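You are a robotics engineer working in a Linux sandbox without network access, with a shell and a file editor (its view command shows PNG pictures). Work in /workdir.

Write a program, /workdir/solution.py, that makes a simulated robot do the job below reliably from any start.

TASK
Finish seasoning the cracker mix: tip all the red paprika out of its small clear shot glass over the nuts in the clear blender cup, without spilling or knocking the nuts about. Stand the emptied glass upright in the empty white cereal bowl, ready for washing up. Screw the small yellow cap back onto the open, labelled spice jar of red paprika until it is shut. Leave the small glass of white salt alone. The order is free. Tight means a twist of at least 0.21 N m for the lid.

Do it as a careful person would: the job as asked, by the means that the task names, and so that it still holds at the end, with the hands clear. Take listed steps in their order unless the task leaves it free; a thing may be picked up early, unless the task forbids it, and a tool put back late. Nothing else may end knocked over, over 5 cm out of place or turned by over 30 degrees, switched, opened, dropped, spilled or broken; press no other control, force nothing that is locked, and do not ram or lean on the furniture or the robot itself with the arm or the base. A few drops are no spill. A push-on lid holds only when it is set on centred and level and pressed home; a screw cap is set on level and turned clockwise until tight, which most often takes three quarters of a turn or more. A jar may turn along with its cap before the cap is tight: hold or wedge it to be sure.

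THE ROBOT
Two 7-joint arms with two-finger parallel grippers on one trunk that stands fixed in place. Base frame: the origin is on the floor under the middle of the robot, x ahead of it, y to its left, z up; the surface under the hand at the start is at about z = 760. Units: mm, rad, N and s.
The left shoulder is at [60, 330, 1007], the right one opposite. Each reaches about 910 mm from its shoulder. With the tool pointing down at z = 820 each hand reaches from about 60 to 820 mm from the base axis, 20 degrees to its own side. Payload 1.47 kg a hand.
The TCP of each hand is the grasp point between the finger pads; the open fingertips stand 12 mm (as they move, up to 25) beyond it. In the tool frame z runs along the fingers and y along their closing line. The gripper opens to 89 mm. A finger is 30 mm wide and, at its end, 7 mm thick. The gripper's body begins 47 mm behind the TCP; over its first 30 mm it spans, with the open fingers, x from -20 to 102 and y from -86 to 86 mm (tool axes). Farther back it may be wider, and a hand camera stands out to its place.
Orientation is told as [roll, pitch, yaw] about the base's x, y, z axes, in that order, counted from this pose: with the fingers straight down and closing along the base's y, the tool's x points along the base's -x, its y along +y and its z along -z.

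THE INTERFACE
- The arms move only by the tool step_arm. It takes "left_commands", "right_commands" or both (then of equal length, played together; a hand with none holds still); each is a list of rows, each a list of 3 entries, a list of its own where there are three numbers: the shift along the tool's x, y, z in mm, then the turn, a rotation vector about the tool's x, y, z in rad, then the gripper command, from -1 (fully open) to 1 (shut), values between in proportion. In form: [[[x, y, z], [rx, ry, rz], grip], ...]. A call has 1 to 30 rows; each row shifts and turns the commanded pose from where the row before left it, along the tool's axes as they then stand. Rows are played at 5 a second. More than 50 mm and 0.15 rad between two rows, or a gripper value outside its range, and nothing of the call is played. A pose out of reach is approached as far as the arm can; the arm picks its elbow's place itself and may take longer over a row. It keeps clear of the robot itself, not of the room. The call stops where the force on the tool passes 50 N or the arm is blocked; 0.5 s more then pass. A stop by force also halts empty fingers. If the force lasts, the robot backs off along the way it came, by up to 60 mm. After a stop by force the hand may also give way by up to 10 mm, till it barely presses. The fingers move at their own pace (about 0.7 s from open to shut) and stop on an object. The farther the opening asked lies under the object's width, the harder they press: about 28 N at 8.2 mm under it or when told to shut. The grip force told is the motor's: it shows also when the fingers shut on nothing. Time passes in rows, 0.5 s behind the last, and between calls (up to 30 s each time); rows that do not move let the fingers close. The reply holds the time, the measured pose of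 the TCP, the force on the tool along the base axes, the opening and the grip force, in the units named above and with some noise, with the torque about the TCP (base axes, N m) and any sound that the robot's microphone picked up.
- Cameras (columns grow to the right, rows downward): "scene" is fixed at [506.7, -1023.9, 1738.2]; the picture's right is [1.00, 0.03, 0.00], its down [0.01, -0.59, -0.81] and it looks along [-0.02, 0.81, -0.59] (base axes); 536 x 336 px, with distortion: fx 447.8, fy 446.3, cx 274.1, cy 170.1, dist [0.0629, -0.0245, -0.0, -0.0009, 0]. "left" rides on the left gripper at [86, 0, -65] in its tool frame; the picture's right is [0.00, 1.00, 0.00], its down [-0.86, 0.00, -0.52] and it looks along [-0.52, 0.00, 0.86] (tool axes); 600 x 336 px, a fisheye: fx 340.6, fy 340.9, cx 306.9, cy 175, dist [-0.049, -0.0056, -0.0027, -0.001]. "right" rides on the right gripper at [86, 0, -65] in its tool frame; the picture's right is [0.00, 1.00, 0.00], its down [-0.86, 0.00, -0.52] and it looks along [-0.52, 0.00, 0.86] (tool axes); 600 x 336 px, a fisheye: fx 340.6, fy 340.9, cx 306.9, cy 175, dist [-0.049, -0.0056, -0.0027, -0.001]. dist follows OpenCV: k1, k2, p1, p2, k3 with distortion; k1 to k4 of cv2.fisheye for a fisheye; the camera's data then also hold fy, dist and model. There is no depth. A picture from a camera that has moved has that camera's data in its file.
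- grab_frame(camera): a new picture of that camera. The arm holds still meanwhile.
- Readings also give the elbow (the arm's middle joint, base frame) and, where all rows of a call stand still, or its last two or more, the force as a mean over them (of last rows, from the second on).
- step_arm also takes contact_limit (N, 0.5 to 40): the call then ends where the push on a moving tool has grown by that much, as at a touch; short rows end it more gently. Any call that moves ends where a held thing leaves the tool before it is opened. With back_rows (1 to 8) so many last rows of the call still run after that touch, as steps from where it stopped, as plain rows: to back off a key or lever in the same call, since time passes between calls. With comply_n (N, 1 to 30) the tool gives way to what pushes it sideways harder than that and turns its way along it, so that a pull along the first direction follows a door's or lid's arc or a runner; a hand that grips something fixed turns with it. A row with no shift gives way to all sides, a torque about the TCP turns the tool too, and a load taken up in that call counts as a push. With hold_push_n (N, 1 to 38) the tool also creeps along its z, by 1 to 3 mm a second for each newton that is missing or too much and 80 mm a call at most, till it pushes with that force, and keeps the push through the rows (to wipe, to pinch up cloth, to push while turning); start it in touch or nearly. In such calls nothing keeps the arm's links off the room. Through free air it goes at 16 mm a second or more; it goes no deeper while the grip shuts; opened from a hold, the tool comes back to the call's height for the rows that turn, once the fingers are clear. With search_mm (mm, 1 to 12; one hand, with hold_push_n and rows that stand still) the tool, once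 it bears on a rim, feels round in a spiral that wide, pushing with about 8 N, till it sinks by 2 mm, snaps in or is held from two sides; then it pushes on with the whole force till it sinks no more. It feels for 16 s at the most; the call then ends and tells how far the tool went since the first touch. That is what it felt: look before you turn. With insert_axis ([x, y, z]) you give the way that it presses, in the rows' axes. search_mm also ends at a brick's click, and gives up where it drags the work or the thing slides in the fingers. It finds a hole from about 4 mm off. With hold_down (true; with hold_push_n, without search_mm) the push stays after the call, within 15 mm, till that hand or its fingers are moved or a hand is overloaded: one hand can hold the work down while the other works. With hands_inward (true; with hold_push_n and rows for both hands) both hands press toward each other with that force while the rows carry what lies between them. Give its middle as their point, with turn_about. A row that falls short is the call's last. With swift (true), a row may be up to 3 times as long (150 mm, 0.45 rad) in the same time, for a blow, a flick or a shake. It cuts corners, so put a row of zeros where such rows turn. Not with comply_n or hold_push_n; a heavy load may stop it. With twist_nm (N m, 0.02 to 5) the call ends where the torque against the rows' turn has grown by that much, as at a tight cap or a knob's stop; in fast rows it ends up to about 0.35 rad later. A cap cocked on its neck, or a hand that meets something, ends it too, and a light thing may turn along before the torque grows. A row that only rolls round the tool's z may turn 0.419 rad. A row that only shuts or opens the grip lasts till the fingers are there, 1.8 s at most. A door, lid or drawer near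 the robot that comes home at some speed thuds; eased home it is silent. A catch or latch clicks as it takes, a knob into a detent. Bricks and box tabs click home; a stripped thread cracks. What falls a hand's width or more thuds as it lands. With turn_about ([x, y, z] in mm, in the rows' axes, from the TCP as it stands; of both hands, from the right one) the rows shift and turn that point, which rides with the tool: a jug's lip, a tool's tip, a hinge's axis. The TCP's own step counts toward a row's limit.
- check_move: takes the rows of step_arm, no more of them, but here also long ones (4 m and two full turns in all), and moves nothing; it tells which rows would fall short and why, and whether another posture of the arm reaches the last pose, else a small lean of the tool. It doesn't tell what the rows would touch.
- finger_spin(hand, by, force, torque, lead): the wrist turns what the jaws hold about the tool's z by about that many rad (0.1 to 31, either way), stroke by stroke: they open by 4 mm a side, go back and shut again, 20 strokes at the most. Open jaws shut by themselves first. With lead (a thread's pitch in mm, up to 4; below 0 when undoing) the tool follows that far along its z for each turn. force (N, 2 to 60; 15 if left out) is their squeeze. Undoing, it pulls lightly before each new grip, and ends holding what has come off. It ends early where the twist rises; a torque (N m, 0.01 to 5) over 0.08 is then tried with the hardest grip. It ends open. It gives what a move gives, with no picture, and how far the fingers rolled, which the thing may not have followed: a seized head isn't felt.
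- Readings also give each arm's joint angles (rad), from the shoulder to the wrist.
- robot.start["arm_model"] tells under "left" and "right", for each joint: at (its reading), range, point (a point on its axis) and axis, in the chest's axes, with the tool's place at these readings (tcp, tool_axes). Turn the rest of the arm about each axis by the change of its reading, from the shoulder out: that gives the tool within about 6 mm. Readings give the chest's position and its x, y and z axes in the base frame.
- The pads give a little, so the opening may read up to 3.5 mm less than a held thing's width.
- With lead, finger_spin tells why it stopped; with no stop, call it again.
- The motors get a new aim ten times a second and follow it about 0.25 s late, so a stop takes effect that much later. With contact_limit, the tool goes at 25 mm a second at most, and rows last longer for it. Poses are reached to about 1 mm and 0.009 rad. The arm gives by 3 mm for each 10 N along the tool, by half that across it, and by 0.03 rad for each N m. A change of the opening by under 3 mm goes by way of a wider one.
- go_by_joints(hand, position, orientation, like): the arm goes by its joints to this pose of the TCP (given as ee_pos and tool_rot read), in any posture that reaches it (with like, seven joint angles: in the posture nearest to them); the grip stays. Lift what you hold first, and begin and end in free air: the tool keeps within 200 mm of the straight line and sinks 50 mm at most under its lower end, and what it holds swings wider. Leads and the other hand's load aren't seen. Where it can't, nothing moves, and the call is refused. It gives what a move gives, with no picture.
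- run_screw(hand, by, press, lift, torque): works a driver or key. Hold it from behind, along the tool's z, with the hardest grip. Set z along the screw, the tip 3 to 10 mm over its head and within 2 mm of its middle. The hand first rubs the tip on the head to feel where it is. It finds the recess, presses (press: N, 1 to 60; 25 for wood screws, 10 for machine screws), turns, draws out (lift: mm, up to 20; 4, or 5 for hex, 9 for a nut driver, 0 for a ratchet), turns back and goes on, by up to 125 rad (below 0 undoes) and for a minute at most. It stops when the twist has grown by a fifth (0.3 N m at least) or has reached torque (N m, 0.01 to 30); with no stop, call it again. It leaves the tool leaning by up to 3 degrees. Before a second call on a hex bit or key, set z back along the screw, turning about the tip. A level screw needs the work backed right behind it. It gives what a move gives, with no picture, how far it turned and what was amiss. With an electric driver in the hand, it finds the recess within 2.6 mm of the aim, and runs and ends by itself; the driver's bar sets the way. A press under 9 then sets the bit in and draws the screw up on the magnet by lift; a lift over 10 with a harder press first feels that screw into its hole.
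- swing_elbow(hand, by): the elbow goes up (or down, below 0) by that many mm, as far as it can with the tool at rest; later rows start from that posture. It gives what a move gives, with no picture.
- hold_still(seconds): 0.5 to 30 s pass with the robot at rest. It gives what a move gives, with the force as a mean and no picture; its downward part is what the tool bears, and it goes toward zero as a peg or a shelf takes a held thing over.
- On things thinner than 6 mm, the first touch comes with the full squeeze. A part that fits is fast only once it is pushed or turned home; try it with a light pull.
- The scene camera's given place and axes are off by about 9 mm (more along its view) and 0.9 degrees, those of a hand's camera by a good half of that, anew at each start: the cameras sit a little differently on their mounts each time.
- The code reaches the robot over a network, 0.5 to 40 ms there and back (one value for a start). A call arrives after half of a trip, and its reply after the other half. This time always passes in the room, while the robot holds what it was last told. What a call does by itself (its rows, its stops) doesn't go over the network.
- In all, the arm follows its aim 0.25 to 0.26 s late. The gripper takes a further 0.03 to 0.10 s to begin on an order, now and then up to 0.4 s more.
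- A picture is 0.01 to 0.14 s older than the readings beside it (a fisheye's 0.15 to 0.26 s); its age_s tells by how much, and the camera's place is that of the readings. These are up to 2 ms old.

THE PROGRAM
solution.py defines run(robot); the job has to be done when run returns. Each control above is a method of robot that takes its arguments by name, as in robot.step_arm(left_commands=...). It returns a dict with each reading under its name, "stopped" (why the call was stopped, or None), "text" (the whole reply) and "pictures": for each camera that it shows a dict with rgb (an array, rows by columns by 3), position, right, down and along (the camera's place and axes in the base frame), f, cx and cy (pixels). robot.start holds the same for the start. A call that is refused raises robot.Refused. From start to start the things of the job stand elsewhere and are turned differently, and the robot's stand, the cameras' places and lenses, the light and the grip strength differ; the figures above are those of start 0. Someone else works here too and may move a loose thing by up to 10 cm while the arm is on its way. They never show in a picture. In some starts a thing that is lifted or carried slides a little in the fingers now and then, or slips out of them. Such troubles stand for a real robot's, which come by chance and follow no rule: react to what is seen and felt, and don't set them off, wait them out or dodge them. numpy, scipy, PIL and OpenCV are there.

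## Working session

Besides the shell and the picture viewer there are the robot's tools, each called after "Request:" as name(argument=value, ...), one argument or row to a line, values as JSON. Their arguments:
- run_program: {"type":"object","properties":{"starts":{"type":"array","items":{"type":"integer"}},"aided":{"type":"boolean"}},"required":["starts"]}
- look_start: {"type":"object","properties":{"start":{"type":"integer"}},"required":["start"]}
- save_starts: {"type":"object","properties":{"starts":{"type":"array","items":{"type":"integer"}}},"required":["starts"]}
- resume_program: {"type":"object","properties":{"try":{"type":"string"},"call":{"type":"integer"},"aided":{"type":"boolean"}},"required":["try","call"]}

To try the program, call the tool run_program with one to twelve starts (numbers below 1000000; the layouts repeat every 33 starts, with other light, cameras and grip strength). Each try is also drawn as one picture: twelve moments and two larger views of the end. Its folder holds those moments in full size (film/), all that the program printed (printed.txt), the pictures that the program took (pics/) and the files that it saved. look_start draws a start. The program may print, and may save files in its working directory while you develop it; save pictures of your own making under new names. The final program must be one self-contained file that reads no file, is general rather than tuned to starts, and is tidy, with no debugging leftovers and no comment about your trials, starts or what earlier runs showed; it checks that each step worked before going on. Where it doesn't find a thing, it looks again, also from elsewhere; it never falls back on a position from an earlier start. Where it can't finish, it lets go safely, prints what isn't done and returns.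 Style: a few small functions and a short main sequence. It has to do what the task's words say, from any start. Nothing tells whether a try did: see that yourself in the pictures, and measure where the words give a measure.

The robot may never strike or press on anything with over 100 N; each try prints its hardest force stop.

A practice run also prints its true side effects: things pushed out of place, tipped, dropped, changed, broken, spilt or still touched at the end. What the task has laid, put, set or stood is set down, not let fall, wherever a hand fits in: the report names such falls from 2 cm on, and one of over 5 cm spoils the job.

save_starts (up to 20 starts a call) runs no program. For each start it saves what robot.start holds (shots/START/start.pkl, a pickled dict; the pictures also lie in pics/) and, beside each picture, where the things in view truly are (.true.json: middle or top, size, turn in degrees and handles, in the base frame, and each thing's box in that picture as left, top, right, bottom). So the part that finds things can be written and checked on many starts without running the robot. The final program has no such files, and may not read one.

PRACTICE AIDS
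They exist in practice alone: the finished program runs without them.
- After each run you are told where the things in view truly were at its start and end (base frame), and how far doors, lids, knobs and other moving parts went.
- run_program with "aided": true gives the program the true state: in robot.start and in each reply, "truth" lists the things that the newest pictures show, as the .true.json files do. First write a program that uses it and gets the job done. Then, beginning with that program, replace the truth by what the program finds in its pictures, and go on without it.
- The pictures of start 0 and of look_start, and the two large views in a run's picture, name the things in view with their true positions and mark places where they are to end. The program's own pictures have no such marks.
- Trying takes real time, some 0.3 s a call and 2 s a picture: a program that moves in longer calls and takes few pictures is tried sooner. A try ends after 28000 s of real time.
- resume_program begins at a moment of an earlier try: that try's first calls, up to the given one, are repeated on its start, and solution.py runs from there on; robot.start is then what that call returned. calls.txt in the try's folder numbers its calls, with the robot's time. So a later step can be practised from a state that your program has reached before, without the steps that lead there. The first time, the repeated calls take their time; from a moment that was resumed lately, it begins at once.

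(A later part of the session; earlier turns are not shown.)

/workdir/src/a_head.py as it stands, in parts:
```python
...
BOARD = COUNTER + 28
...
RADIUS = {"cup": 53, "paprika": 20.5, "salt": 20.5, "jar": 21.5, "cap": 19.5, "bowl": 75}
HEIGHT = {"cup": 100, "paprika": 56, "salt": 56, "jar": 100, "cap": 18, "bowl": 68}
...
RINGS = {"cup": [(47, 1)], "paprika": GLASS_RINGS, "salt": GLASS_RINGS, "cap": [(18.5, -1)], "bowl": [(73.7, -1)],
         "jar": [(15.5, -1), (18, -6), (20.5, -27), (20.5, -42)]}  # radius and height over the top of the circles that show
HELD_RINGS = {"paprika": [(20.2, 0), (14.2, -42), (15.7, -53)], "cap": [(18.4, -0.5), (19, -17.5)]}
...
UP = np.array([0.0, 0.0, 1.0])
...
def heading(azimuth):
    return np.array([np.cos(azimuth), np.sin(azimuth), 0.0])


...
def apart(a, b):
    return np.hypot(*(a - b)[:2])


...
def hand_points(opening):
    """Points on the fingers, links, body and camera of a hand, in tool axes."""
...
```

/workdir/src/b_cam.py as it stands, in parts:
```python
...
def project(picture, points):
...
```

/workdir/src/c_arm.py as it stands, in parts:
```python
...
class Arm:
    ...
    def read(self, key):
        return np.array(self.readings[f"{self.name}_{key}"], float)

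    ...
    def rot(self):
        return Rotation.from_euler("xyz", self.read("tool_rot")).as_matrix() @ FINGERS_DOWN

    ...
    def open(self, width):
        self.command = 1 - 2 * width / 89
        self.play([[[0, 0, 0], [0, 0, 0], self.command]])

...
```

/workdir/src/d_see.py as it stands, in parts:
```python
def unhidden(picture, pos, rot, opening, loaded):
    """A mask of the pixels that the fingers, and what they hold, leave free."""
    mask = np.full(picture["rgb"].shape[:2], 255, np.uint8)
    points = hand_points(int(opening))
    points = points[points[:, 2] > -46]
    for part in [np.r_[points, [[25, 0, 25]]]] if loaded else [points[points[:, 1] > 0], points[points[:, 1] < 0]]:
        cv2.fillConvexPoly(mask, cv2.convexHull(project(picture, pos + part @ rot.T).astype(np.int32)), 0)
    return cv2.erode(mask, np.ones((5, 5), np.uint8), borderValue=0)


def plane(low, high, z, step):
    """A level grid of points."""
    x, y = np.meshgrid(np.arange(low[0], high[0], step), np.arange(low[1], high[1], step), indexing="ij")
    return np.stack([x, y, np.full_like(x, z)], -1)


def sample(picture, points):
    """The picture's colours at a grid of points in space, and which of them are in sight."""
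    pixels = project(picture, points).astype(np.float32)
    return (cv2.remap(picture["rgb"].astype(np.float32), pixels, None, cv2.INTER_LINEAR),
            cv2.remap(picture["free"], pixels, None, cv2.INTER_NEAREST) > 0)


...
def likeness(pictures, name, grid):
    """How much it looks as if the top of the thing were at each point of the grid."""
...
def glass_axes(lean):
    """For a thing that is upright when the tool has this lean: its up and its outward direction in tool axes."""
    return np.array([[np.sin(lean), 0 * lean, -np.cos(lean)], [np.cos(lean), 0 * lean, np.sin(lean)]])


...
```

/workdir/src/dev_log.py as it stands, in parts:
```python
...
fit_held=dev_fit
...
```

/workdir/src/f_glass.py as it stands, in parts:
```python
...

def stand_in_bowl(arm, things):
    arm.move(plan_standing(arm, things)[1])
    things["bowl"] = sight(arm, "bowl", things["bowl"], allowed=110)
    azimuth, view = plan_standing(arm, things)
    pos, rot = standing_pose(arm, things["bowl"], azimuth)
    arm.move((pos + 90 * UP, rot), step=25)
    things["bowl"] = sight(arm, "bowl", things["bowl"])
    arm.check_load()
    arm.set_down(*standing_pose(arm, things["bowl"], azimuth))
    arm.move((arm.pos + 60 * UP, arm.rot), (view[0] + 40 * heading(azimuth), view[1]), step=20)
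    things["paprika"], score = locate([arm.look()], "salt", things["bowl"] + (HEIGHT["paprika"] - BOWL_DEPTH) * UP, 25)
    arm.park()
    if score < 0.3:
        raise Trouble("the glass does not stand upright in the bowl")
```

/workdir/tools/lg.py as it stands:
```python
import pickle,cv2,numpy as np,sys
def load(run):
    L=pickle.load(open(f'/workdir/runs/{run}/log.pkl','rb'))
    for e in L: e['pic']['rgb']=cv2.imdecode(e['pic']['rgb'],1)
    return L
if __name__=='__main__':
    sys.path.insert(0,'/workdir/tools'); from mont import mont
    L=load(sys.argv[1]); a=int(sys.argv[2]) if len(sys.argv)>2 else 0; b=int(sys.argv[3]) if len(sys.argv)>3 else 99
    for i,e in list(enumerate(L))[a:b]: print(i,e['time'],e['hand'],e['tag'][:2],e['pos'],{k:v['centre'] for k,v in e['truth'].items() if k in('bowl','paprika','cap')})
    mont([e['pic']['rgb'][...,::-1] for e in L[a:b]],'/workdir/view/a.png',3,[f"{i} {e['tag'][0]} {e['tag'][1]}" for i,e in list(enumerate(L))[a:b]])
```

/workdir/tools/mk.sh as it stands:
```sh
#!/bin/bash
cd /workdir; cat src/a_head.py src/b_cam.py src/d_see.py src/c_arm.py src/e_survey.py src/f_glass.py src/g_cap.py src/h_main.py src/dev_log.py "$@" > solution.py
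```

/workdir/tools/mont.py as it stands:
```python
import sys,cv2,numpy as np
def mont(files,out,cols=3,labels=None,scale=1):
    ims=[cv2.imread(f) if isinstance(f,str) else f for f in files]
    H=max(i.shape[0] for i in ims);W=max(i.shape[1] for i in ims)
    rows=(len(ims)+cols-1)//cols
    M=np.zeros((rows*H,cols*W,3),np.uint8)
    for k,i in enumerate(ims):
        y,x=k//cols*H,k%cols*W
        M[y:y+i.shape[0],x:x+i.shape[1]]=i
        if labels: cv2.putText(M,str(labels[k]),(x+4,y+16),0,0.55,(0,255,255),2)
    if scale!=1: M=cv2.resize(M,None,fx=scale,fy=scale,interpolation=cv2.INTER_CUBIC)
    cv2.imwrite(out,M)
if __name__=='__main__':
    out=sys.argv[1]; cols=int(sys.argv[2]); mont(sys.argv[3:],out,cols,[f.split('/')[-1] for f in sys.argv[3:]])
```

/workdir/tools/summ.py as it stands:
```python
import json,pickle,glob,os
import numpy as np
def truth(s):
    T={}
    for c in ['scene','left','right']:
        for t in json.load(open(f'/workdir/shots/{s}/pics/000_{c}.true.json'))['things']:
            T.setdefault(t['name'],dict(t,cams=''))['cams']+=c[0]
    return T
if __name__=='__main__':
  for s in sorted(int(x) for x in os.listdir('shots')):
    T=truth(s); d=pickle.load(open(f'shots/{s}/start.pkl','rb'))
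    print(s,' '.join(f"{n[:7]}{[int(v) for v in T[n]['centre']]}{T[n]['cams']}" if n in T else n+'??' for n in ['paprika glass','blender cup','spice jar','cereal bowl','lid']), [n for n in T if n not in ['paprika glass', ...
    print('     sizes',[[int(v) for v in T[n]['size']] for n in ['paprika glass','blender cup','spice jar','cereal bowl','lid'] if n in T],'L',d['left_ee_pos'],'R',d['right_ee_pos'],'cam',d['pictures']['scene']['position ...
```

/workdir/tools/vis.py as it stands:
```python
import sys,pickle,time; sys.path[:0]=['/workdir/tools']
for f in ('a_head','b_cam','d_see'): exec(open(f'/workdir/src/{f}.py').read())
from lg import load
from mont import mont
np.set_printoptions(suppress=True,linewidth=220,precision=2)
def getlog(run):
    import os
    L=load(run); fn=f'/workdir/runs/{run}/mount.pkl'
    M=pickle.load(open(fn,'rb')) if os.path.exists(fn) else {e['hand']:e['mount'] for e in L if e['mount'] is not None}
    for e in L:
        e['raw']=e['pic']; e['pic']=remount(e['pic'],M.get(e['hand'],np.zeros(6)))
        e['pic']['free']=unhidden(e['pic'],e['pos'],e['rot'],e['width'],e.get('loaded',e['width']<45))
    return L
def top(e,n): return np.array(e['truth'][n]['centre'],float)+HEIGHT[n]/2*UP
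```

```bash
cd /workdir; cat > tools/v12.py <<'E'
exec(open('/workdir/tools/vis.py').read())
ims=[];lab=[]
for run,idx in (('017_start0',(38,40,43,46)),('016_start8',(14,17)),('016_start5',(16,17)),('017_start2',(14,22)),('017_start20',(14,19))):
    L=getlog(run)
    for i in idx:
        e=L[i]; t=e['truth']['paprika']; c=e['rot'].T@(np.array(t['centre'])-e['pos'])
        tl=np.degrees(np.arccos(np.clip(-e['rot'][2,2],-1,1)))
        l=np.radians(min((tl-t['tilt'],tl+t['tilt']),key=lambda a:abs(a-np.degrees(e['lean'])+2)))
        up,out=glass_axes(l); tp=c+28*up
        ctr=project(e['pic'],e['pos']+e['rot']@np.array([-10,0,14.])).astype(int); x0,y0=ctr[0]-75,min(ctr[1]-75,336-150)
        im=cv2.resize(e['pic']['rgb'][y0:y0+150,x0:x0+150],None,fx=3,fy=3,interpolation=cv2.INTER_CUBIC).copy()
        a=np.linspace(0,2*np.pi,24)[:,None]
        for r,h in HELD_RINGS['paprika']:
            for p in project(e['pic'],e['pos']+(tp+h*up+r*(np.cos(a)*out+np.sin(a)*[0,1,0]))@e['rot'].T):
                cv2.circle(im,tuple(((p-[x0,y0]+.5)*3).astype(int)),1,(0,255,0),-1)
        ims.append(im[...,::-1]); lab.append(f'{run} {i}')
mont(ims,'/workdir/view/a.png',4,lab)
E
python3 tools/v12.py
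```

```text
(no output)
```

View /workdir/view/a.png

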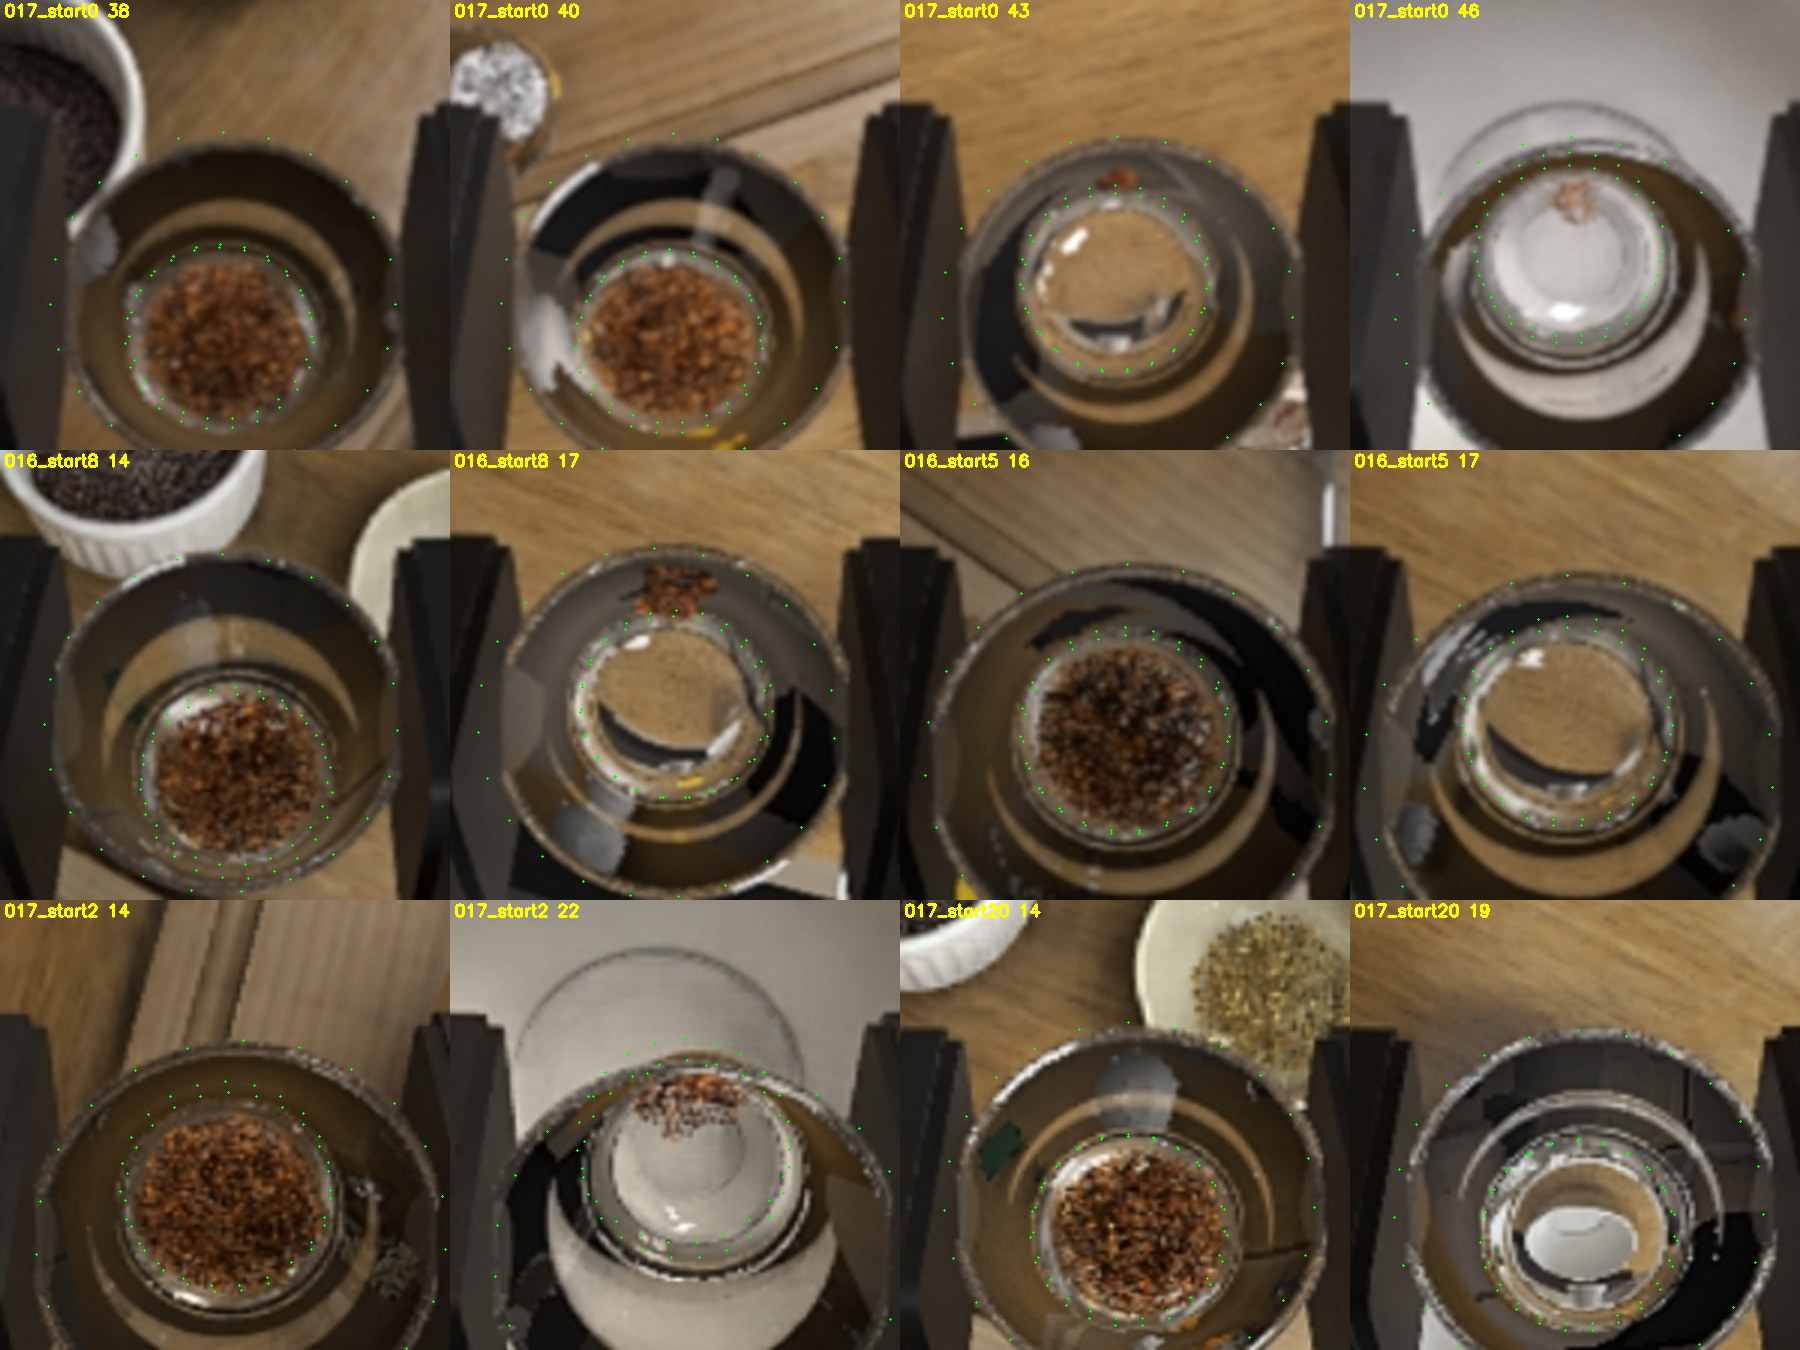

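```bash
cd /workdir; grep -H "pour az" runs/01[3-7]*/printed.txt; cat > tools/v13.py <<'E'
exec(open('/workdir/tools/vis.py').read())
ims=[];lab=[]
for run in sys.argv[1:]:
    L=getlog(run)
    idx=[i for i,e in enumerate(L) if e.get('load')=='paprika' and e['tag'][0]=='check_load']
    for i in idx[-2:]:
        e=L[i]
        ctr=project(e['pic'],e['pos']+e['rot']@np.array([-10,0,14.])).astype(int); x0,y0=ctr[0]-75,min(ctr[1]-75,336-150)
        im=cv2.resize(e['pic']['rgb'][y0:y0+150,x0:x0+150],None,fx=2,fy=2,interpolation=cv2.INTER_CUBIC).copy()
        ims.append(im[...,::-1]); lab.append(f'{run} {i}')
print(e['truth']['paprika'],e['truth']['cup'])
mont(ims,'/workdir/view/a.png',6,lab)
E
python3 tools/v13.py 016_start11 016_start5 016_start8 017_start0 017_start14 017_start2 017_start20 017_start25 017_start9
```

```text
runs/014_start11/printed.txt:pour az 35.0
runs/014_start3/printed.txt:pour az 35.0
runs/014_start7/printed.txt:pour az -35.0
runs/016_start11/printed.txt:[108] pour az 135 10 35.0
runs/016_start5/printed.txt:[112] pour az 135 0 -35.0
runs/016_start8/printed.txt:[109] pour az 135 10 -35.0
runs/017_start0/printed.txt:[239] pour az 135 10 35.0
runs/017_start14/printed.txt:[102] pour az 135 10 -35.0
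runs/017_start2/printed.txt:[105] pour az 128 0 35.0
runs/017_start20/printed.txt:[106] pour az 135 10 -35.0
runs/017_start25/printed.txt:[104] pour az 135 10 35.0
runs/017_start9/printed.txt:[104] pour az 135 10 -35.0
{'name': 'paprika glass', 'centre': [396.0, -201.0, 887.0], 'size': [41.0, 40.0, 56.0], 'yaw': 109.0, 'tilt': 2, 'foot_top_z': [858.0, 917.0], 'time': 146.4} {'name': 'blender cup', 'centre': [698.0, 101.0, 838.0], 'size': [101.0, 104.0, 100.0], 'yaw': -90.0, 'tilt': 0, 'foot_top_z': [788.0, 888.0], 'time': 146.4}
```

View /workdir/view/a.png

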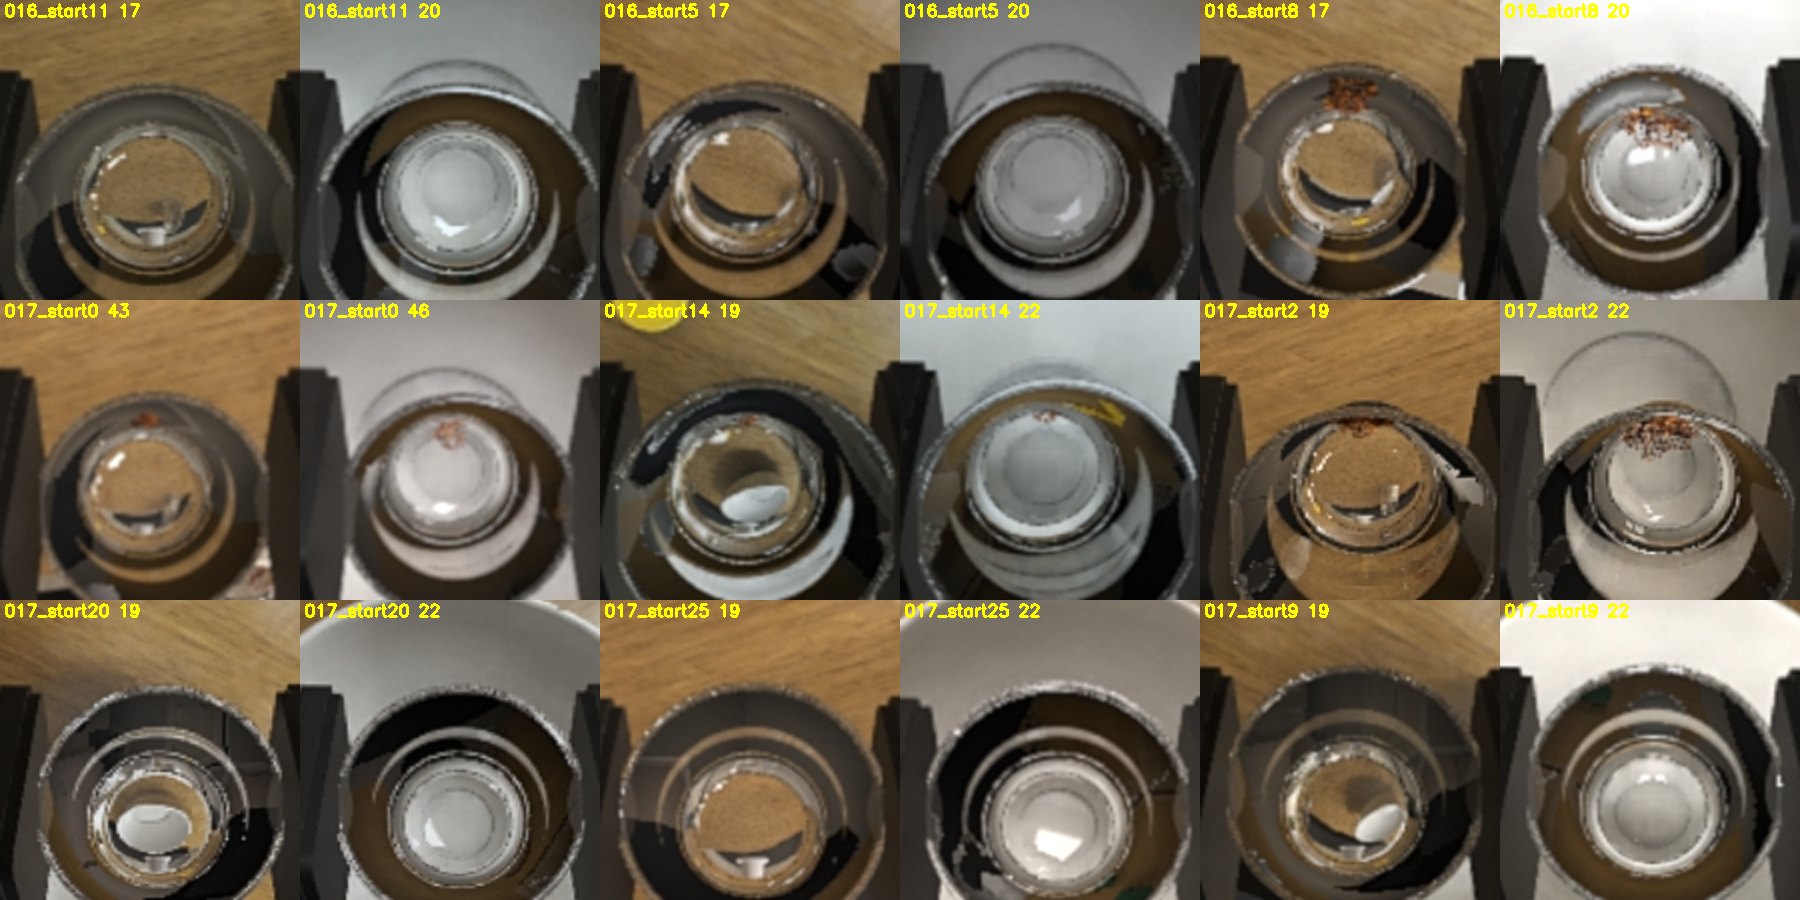

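```bash
cd /workdir; cat tools/plans.py tools/pourplan2.py; python3 - <<'E'
import pickle,numpy as np
s=pickle.load(open('/workdir/shots/0/start.pkl','rb')); m=s['arm_model']['left']; print({k:np.round(v,2).tolist() for k,v in m.items()})
E
grep -n "check_move" -A0 runs/017_start2/calls.txt | head -40 | cut -c1-200
```

```text
import sys; sys.path[:0]=['/workdir','/workdir/tools']
import solution as S, pickle, numpy as np, time
from summ import truth
np.set_printoptions(suppress=True,linewidth=200)
class R: pass
def layout(s):
    r=R(); r.start=pickle.load(open(f'shots/{s}/start.pkl','rb')); T=truth(s)
    arms=[S.Arm(r,n,r.start) for n in('left','right')]
    B=np.array(T['blender cup']['centre'])
    return arms,dict(cup=B+[0,0,50],salt=B+[-79,75,6],cap=B+[-228,-81,-60],paprika=np.array(T['paprika glass']['centre'])+[0,0,28],jar=np.array(T['spice jar']['centre'])+[0,0,50],bowl=np.array(T['bowl']['top'])+[0,0,60])
if __name__=='__main__':
  for s in range(33):
    arms,th=layout(s)
    t=time.time()
    try:
        a,az,lean,off=S.plan_glass_grip(arms,th); pos=th['paprika']+off; rot=S.tool(az,lean)
        o=f"{a.name[0]} az {np.degrees(az):4.0f} lean {np.degrees(lean):.0f} slack {a.slack(pos,rot):4.0f} gap {a.room([(pos,rot),(pos+S.hover(rot),rot)],57,th,789,['paprika']):3.0f}"
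    except S.Trouble as e: o=str(e)
    P=S.plan_jar_hold(arms,th)
    if P:
        h,c,az,q=P[0]; f,l=S.stroke(c,th['jar'],az); pl=S.forward(h.model,q[None])[2][0]+h.chest
        o+=f" | jar {th['jar'][:2]} {h.name[0]} az {np.degrees(az):4.0f} s {f-l:.1f} q {q.round(1)} E{pl[3].round()} W{pl[4].round()} n{len(P)}"
    print(s,o,round(time.time()-t,1))
import sys; sys.path[:0]=['/workdir','/workdir/tools']
import solution as S, numpy as np
from plans import layout
np.set_printoptions(precision=0,suppress=True,linewidth=200)
for s in range(33):
    arms,th=layout(s)
    a,az,lean,off=S.plan_glass_grip(arms,th); rot=S.tool(az,lean); top=rot.T@-off; cup=th['cup']; b=a.bearing(cup); o=''
    for d in (35,0):
      azm=b+a.side*np.radians(d); P=[]
      for angle,over,out in ((75, 60, -30), (85, 28, -10), (95, 15, 5), (105, 14, 10), (120, 14, 10), (135, 16, 10)):
        r=S.tool(azm+np.pi,lean-np.radians(angle)); P.append((cup+over*S.UP+out*S.heading(azm)-r@(top+19*S.glass_axes(lean)[1]),r))
      o+=f" {np.array([a.slack(*p) for p in P])} {np.array([a.room([p],40,th,806,['paprika']) for p in P])}"
    print(s,a.name[0],round(np.degrees(lean)),cup[:2],th['paprika'],o)
63:63 105.6 s check_move
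--
78:78 137.3 s check_move
--
82:82 141.9 s check_move
--
115:115 190.2 s check_moveTraceback (most recent call last):
  File "<stdin>", line 2, in <module>
    return _wrapfunc(a, 'round', decimals=decimals, out=out)
    return _wrapit(obj, method, *args, **kwds)
    result = getattr(arr, method)(*args, **kwds)
numpy._core._exceptions._UFuncOutputCastingError: Cannot cast ufunc 'multiply' output from dtype('float64') to dtype('bool') with casting rule 'same_kind'
```

```bash
cd /workdir; cat > tools/v14.py <<'E'
exec(open('/workdir/tools/vis.py').read())
for run in sys.argv[1:]:
    L=getlog(run); o=''
    for i,e in enumerate(L):
        if e.get('load')=='paprika' and e['tag'][0]=='check_load':
            tp,l=fit_held(e['pic'],e['pos'],e['rot'],'paprika',e['top'],e['lean']); up,out=glass_axes(l)
            g=plane((-19,-19),(19.1,19.1),0,.25); m=np.linalg.norm(g,axis=-1)<19
            r,gr,b=np.moveaxis(sample(e['pic'],e['pos']+(tp+g[...,:1]*out+g[...,1:2]*[0,1,0])@e['rot'].T)[0],-1,0)
            o+=f' | #{i} '+' '.join(f'{1000*np.mean((r-gr>t*(r+gr+b)+c)[m]):3.0f}' for t,c in((.12,15),(.15,10),(.18,5)))
    print(run.ljust(12),o)
E
python3 tools/v14.py 016_start11 016_start5 016_start8 017_start0 017_start14 017_start2 017_start20 017_start25 017_start9
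```

```text
016_start11   | #14   0   2  20 | #16   0   2  21 | #17   0   0   0 | #20   0   0   0
016_start5    | #14   7  14  25 | #16   1   8  29 | #17   0   0   0 | #20   0   0   0
016_start8    | #14  31  48  66 | #16   6  17  38 | #17  11  10  11 | #20   0   0   0
017_start0    | #38  44  53  65 | #40  84  77  71 | #43   2   2   2 | #46   0   0   0
017_start14   | #14   0   2   7 | #16   0   1   6 | #19   0   0   0 | #22   0   0   0
017_start2    | #14  68  88 102 | #16  23  53  77 | #19   2   2   2 | #22   3   2   2
017_start20   | #14  54  63  69 | #16  20  32  45 | #19   0   0   0 | #22   0   0   0
017_start25   | #14  83  93  99 | #16  52  65  73 | #19   0   0   0 | #22   0   0   0
017_start9    | #14   4  13  39 | #16  10  23  43 | #19   0   0   0 | #22   0   0   0
```

```bash
cd /workdir; cat > tools/v14.py <<'E'
exec(open('/workdir/tools/vis.py').read())
ims=[];lab=[]
for run in sys.argv[1:]:
    L=getlog(run); o=''
    for i,e in enumerate(L):
        if e.get('load')=='paprika' and e['tag'][0]=='check_load' and 'stand_in_bowl' not in e['tag']:
            tp,l=fit_held(e['pic'],e['pos'],e['rot'],'paprika',e['top'],e['lean']); up,out=glass_axes(l)
            g=plane((-19,-19),(19.1,19.1),0,.25); m=np.linalg.norm(g,axis=-1)<19
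            def red(c): c=c.astype(float); return np.log((c[...,0]+10)/(c[...,1]+10))
            med=np.median(red(e['pic']['rgb'])[e['pic']['free']>0])
            c=sample(e['pic'],e['pos']+(tp+g[...,:1]*out+g[...,1:2]*[0,1,0])@e['rot'].T)[0]; d=red(c)-med
            o+=f' | #{i} {med:.2f} '+' '.join(f'{1000*np.mean((d>t)[m]):3.0f}' for t in(.1,.15,.2,.25))
            ims.append(np.hstack([c[::-1,:,::-1],np.repeat(np.clip(d*600,0,255)[::-1,:,None],3,2)]).astype(np.uint8)); lab.append(f'{run} {i}')
    print(run.ljust(12),o)
mont(ims,'/workdir/view/a.png',6,lab)
E
python3 tools/v14.py 016_start11 016_start5 016_start8 017_start0 017_start14 017_start2 017_start20 017_start25 017_start9
```

```text
016_start11   | #14 0.13 176 130  85  51 | #16 0.14 160 119  78  46 | #17 0.18   0   0   0   0
016_start5    | #14 0.20 134  90  52  25 | #16 0.20 146  96  56  27 | #17 0.17  11   0   0   0
016_start8    | #14 0.16 226 193 155 103 | #16 0.19 182 136  85  41 | #17 0.16  45  33  27  18
017_start0    | #38 0.10 632 288 183 160 | #40 0.19 201 171 134  84 | #43 0.24   5   3   2   1
017_start14   | #14 0.13 145  95  55  27 | #16 0.13 156 104  58  25 | #19 0.11   3   1   0   0
017_start2    | #14 0.21 195 171 136  91 | #16 0.21 185 141  98  63 | #19 0.26   6   3   1   1
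017_start20   | #14 0.18 210 170 122  77 | #16 0.20 163 114  76  44 | #19 0.17   2   0   0   0
017_start25   | #14 0.18 257 206 172 120 | #16 0.21 211 165 113  65 | #19 0.25   0   0   0   0
017_start9    | #14 0.24 127  80  44  23 | #16 0.22 157 108  62  31 | #19 0.19   0   0   0   0
```

View /workdir/view/a.png

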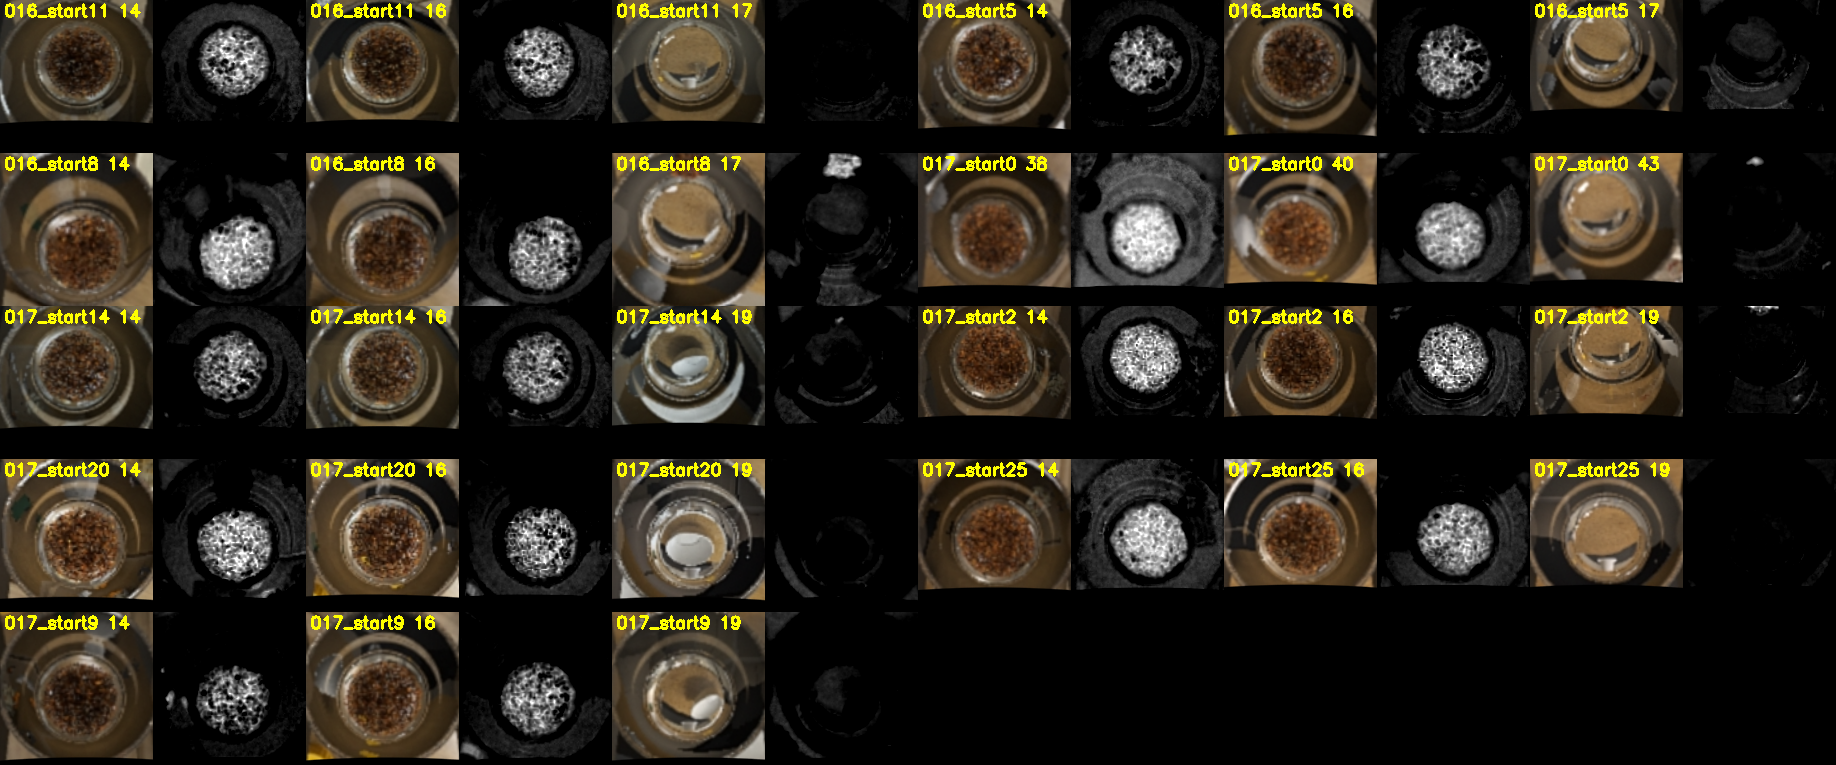

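```bash
cd /workdir; rm -rf src_old; cp -r src src_old; python3 - <<'E'
import re
p='src/b_cam.py'; s=open(p).read()
i=s.index('def unhidden') if 'def unhidden' in s else None
print(i)
p='src/d_see.py'; s=open(p).read()
a=s.index('def unhidden'); b=s.index('def plane')
s=s[:a]+'''def blank_out(picture, points):
    """The picture with the outline of the points marked as hidden."""
    outline = cv2.convexHull(project(picture, points).astype(np.int32))
    return dict(picture, free=cv2.fillConvexPoly(picture["free"].copy(), outline, 0))


def without_hand(picture, pos, rot, opening, loaded):
    """The picture with the fingers, and what they hold, marked as hidden."""
    picture = dict(picture, free=np.full(picture["rgb"].shape[:2], 255, np.uint8))
    points = hand_points(int(opening))
    points = points[points[:, 2] > -46]
    for part in [np.r_[points, [[25, 0, 25]]]] if loaded else [points[points[:, 1] > 0], points[points[:, 1] < 0]]:
        picture = blank_out(picture, pos + part @ rot.T)
    return dict(picture, free=cv2.erode(picture["free"], np.ones((5, 5), np.uint8), borderValue=0))


'''+s[b:]
open(p,'w').write(s)
s=open('tools/vis.py').read()
s=s.replace("e['pic']['free']=unhidden(","e['pic']=without_hand(")
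open('tools/vis.py','w').write(s)
E
cat > tools/v15.py <<'E'
exec(open('/workdir/tools/vis.py').read())
from multiprocessing import Pool
def job(run):
    L=getlog(run); S=[e for e in L if e['tag'][0]=='survey']; out=[]
    for k in range(0,min(len(S)-11,36),12):
        P=[e['pic'] for e in S[k:k+12]]; o=f'{run:12} {k:2}'
        for name in ('cap','bowl','cup','salt','paprika','jar'):
            c=top(S[k+11],name); true=0; best=(0,None)
            for support in (COUNTER,) if name in ("jar", "bowl") else (COUNTER, BOARD):
                grid = plane((140, -620), (1000, 500), support + HEIGHT[name], 1.5); sc=likeness(P,name,grid)
                d=np.linalg.norm((grid-c)[...,:2],axis=-1)
                if abs(grid[0,0,2]-c[2])<5: true=(sc*(d<8)).max(); sc=sc*(d>12)
                if sc.max()>best[0]: best=(sc.max(),grid.reshape(-1,3)[sc.argmax()])
            near=min(((apart(best[1],top(S[k+11],n)),n) for n in RINGS))
            o+=f' |{name[:3]} {true:.2f}/{best[0]:.2f} '+(near[1][:3] if near[0]<45 else str(best[1][:2].astype(int))).ljust(11)
            ring=np.array([c+RADIUS[name]*heading(a)-h*UP for a in np.arange(0,6.28,.4) for h in(0,HEIGHT[name])])
            P=[blank_out(p,ring) for p in P]
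        out.append(o)
    return '\n'.join(out)
with Pool(4) as p:
    for o in p.imap(job,sys.argv[1:]): print(o,flush=True)
E
nproc; time python3 tools/v15.py 016_start11 016_start5 016_start8 017_start0 017_start14 017_start2 017_start20 017_start25 017_start9 014_start3 014_start7
```

```text
None
2
016_start11   0 |cap 0.73/0.25 cap         |bow 0.65/0.22 bow         |cup 0.42/0.24 cup         |sal 0.50/0.25 cap         |pap 0.39/0.24 cap         |jar 0.25/0.17 [ 267 -231]
016_start5    0 |cap 0.74/0.24 cap         |bow 0.58/0.25 [ 945 -152] |cup 0.39/0.23 cup         |sal 0.45/0.24 cap         |pap 0.48/0.23 cap         |jar 0.20/0.16 [ 438 -308]
016_start8    0 |cap 0.71/0.25 cap         |bow 0.65/0.29 [ 989 -195] |cup 0.39/0.26 [ 155 -182] |sal 0.42/0.21 cap         |pap 0.37/0.21 cap         |jar 0.23/0.21 [ 459 -263]
017_start0    0 |cap 0.72/0.22 cap         |bow 0.67/0.28 [ 989 -152] |cup 0.34/0.25 cup         |sal 0.44/0.21 jar         |pap 0.37/0.20 cap         |jar 0.28/0.16 [ 441 -153]
017_start0   12 |cap 0.70/0.23 cap         |bow 0.66/0.29 [ 984 -149] |cup 0.38/0.25 cup         |sal 0.42/0.20 jar         |pap 0.36/0.20 cap         |jar 0.30/0.18 [ 438 -146]
017_start0   24 |cap 0.71/0.24 cap         |bow 0.67/0.27 [ 989 -156] |cup 0.31/0.23 cup         |sal 0.44/0.22 cap         |pap 0.38/0.20 cap         |jar 0.27/0.18 [ 440 -150]
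017_start14   0 |cap 0.71/0.22 cap         |bow 0.66/0.25 [ 945 -197] |cup 0.40/0.27 [ 153 -183] |sal 0.43/0.26 cap         |pap 0.41/0.24 cap         |jar 0.32/0.19 [ 431 -164]
017_start2    0 |cap 0.70/0.24 cap         |bow 0.52/0.24 [ 944 -191] |cup 0.38/0.25 [ 158 -179] |sal 0.45/0.24 cap         |pap 0.38/0.23 cap         |jar 0.29/0.14 sal        
017_start20   0 |cap 0.70/0.21 cap         |bow 0.68/0.23 [ 942 -149] |cup 0.44/0.24 [ 152 -183] |sal 0.44/0.25 cap         |pap 0.41/0.21 cap         |jar 0.32/0.18 [ 410 -104]
017_start25   0 |cap 0.70/0.23 cap         |bow 0.62/0.23 bow         |cup 0.42/0.25 [ 156 -182] |sal 0.46/0.28 cap         |pap 0.43/0.25 cap         |jar 0.30/0.16 sal        
017_start25  12 |cap 0.71/0.25 cap         |bow 0.63/0.23 bow         |cup 0.40/0.22 cup         |sal 0.47/0.31 cap         |pap 0.00/0.25 cap         |jar 0.29/0.14 sal        
017_start25  24 |cap 0.72/0.22 cap         |bow 0.62/0.21 bow         |cup 0.43/0.26 cup         |sal 0.50/0.26 cap         |pap 0.00/0.21 cap         |jar 0.31/0.15 sal        
017_start9    0 |cap 0.76/0.24 cap         |bow 0.67/0.25 [ 944 -147] |cup 0.42/0.24 cup         |sal 0.42/0.25 cap         |pap 0.50/0.22 cap         |jar 0.31/0.23 [ 447 -180]


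real	2m12.206s
user	3m15.107s
sys	0m48.931s
```

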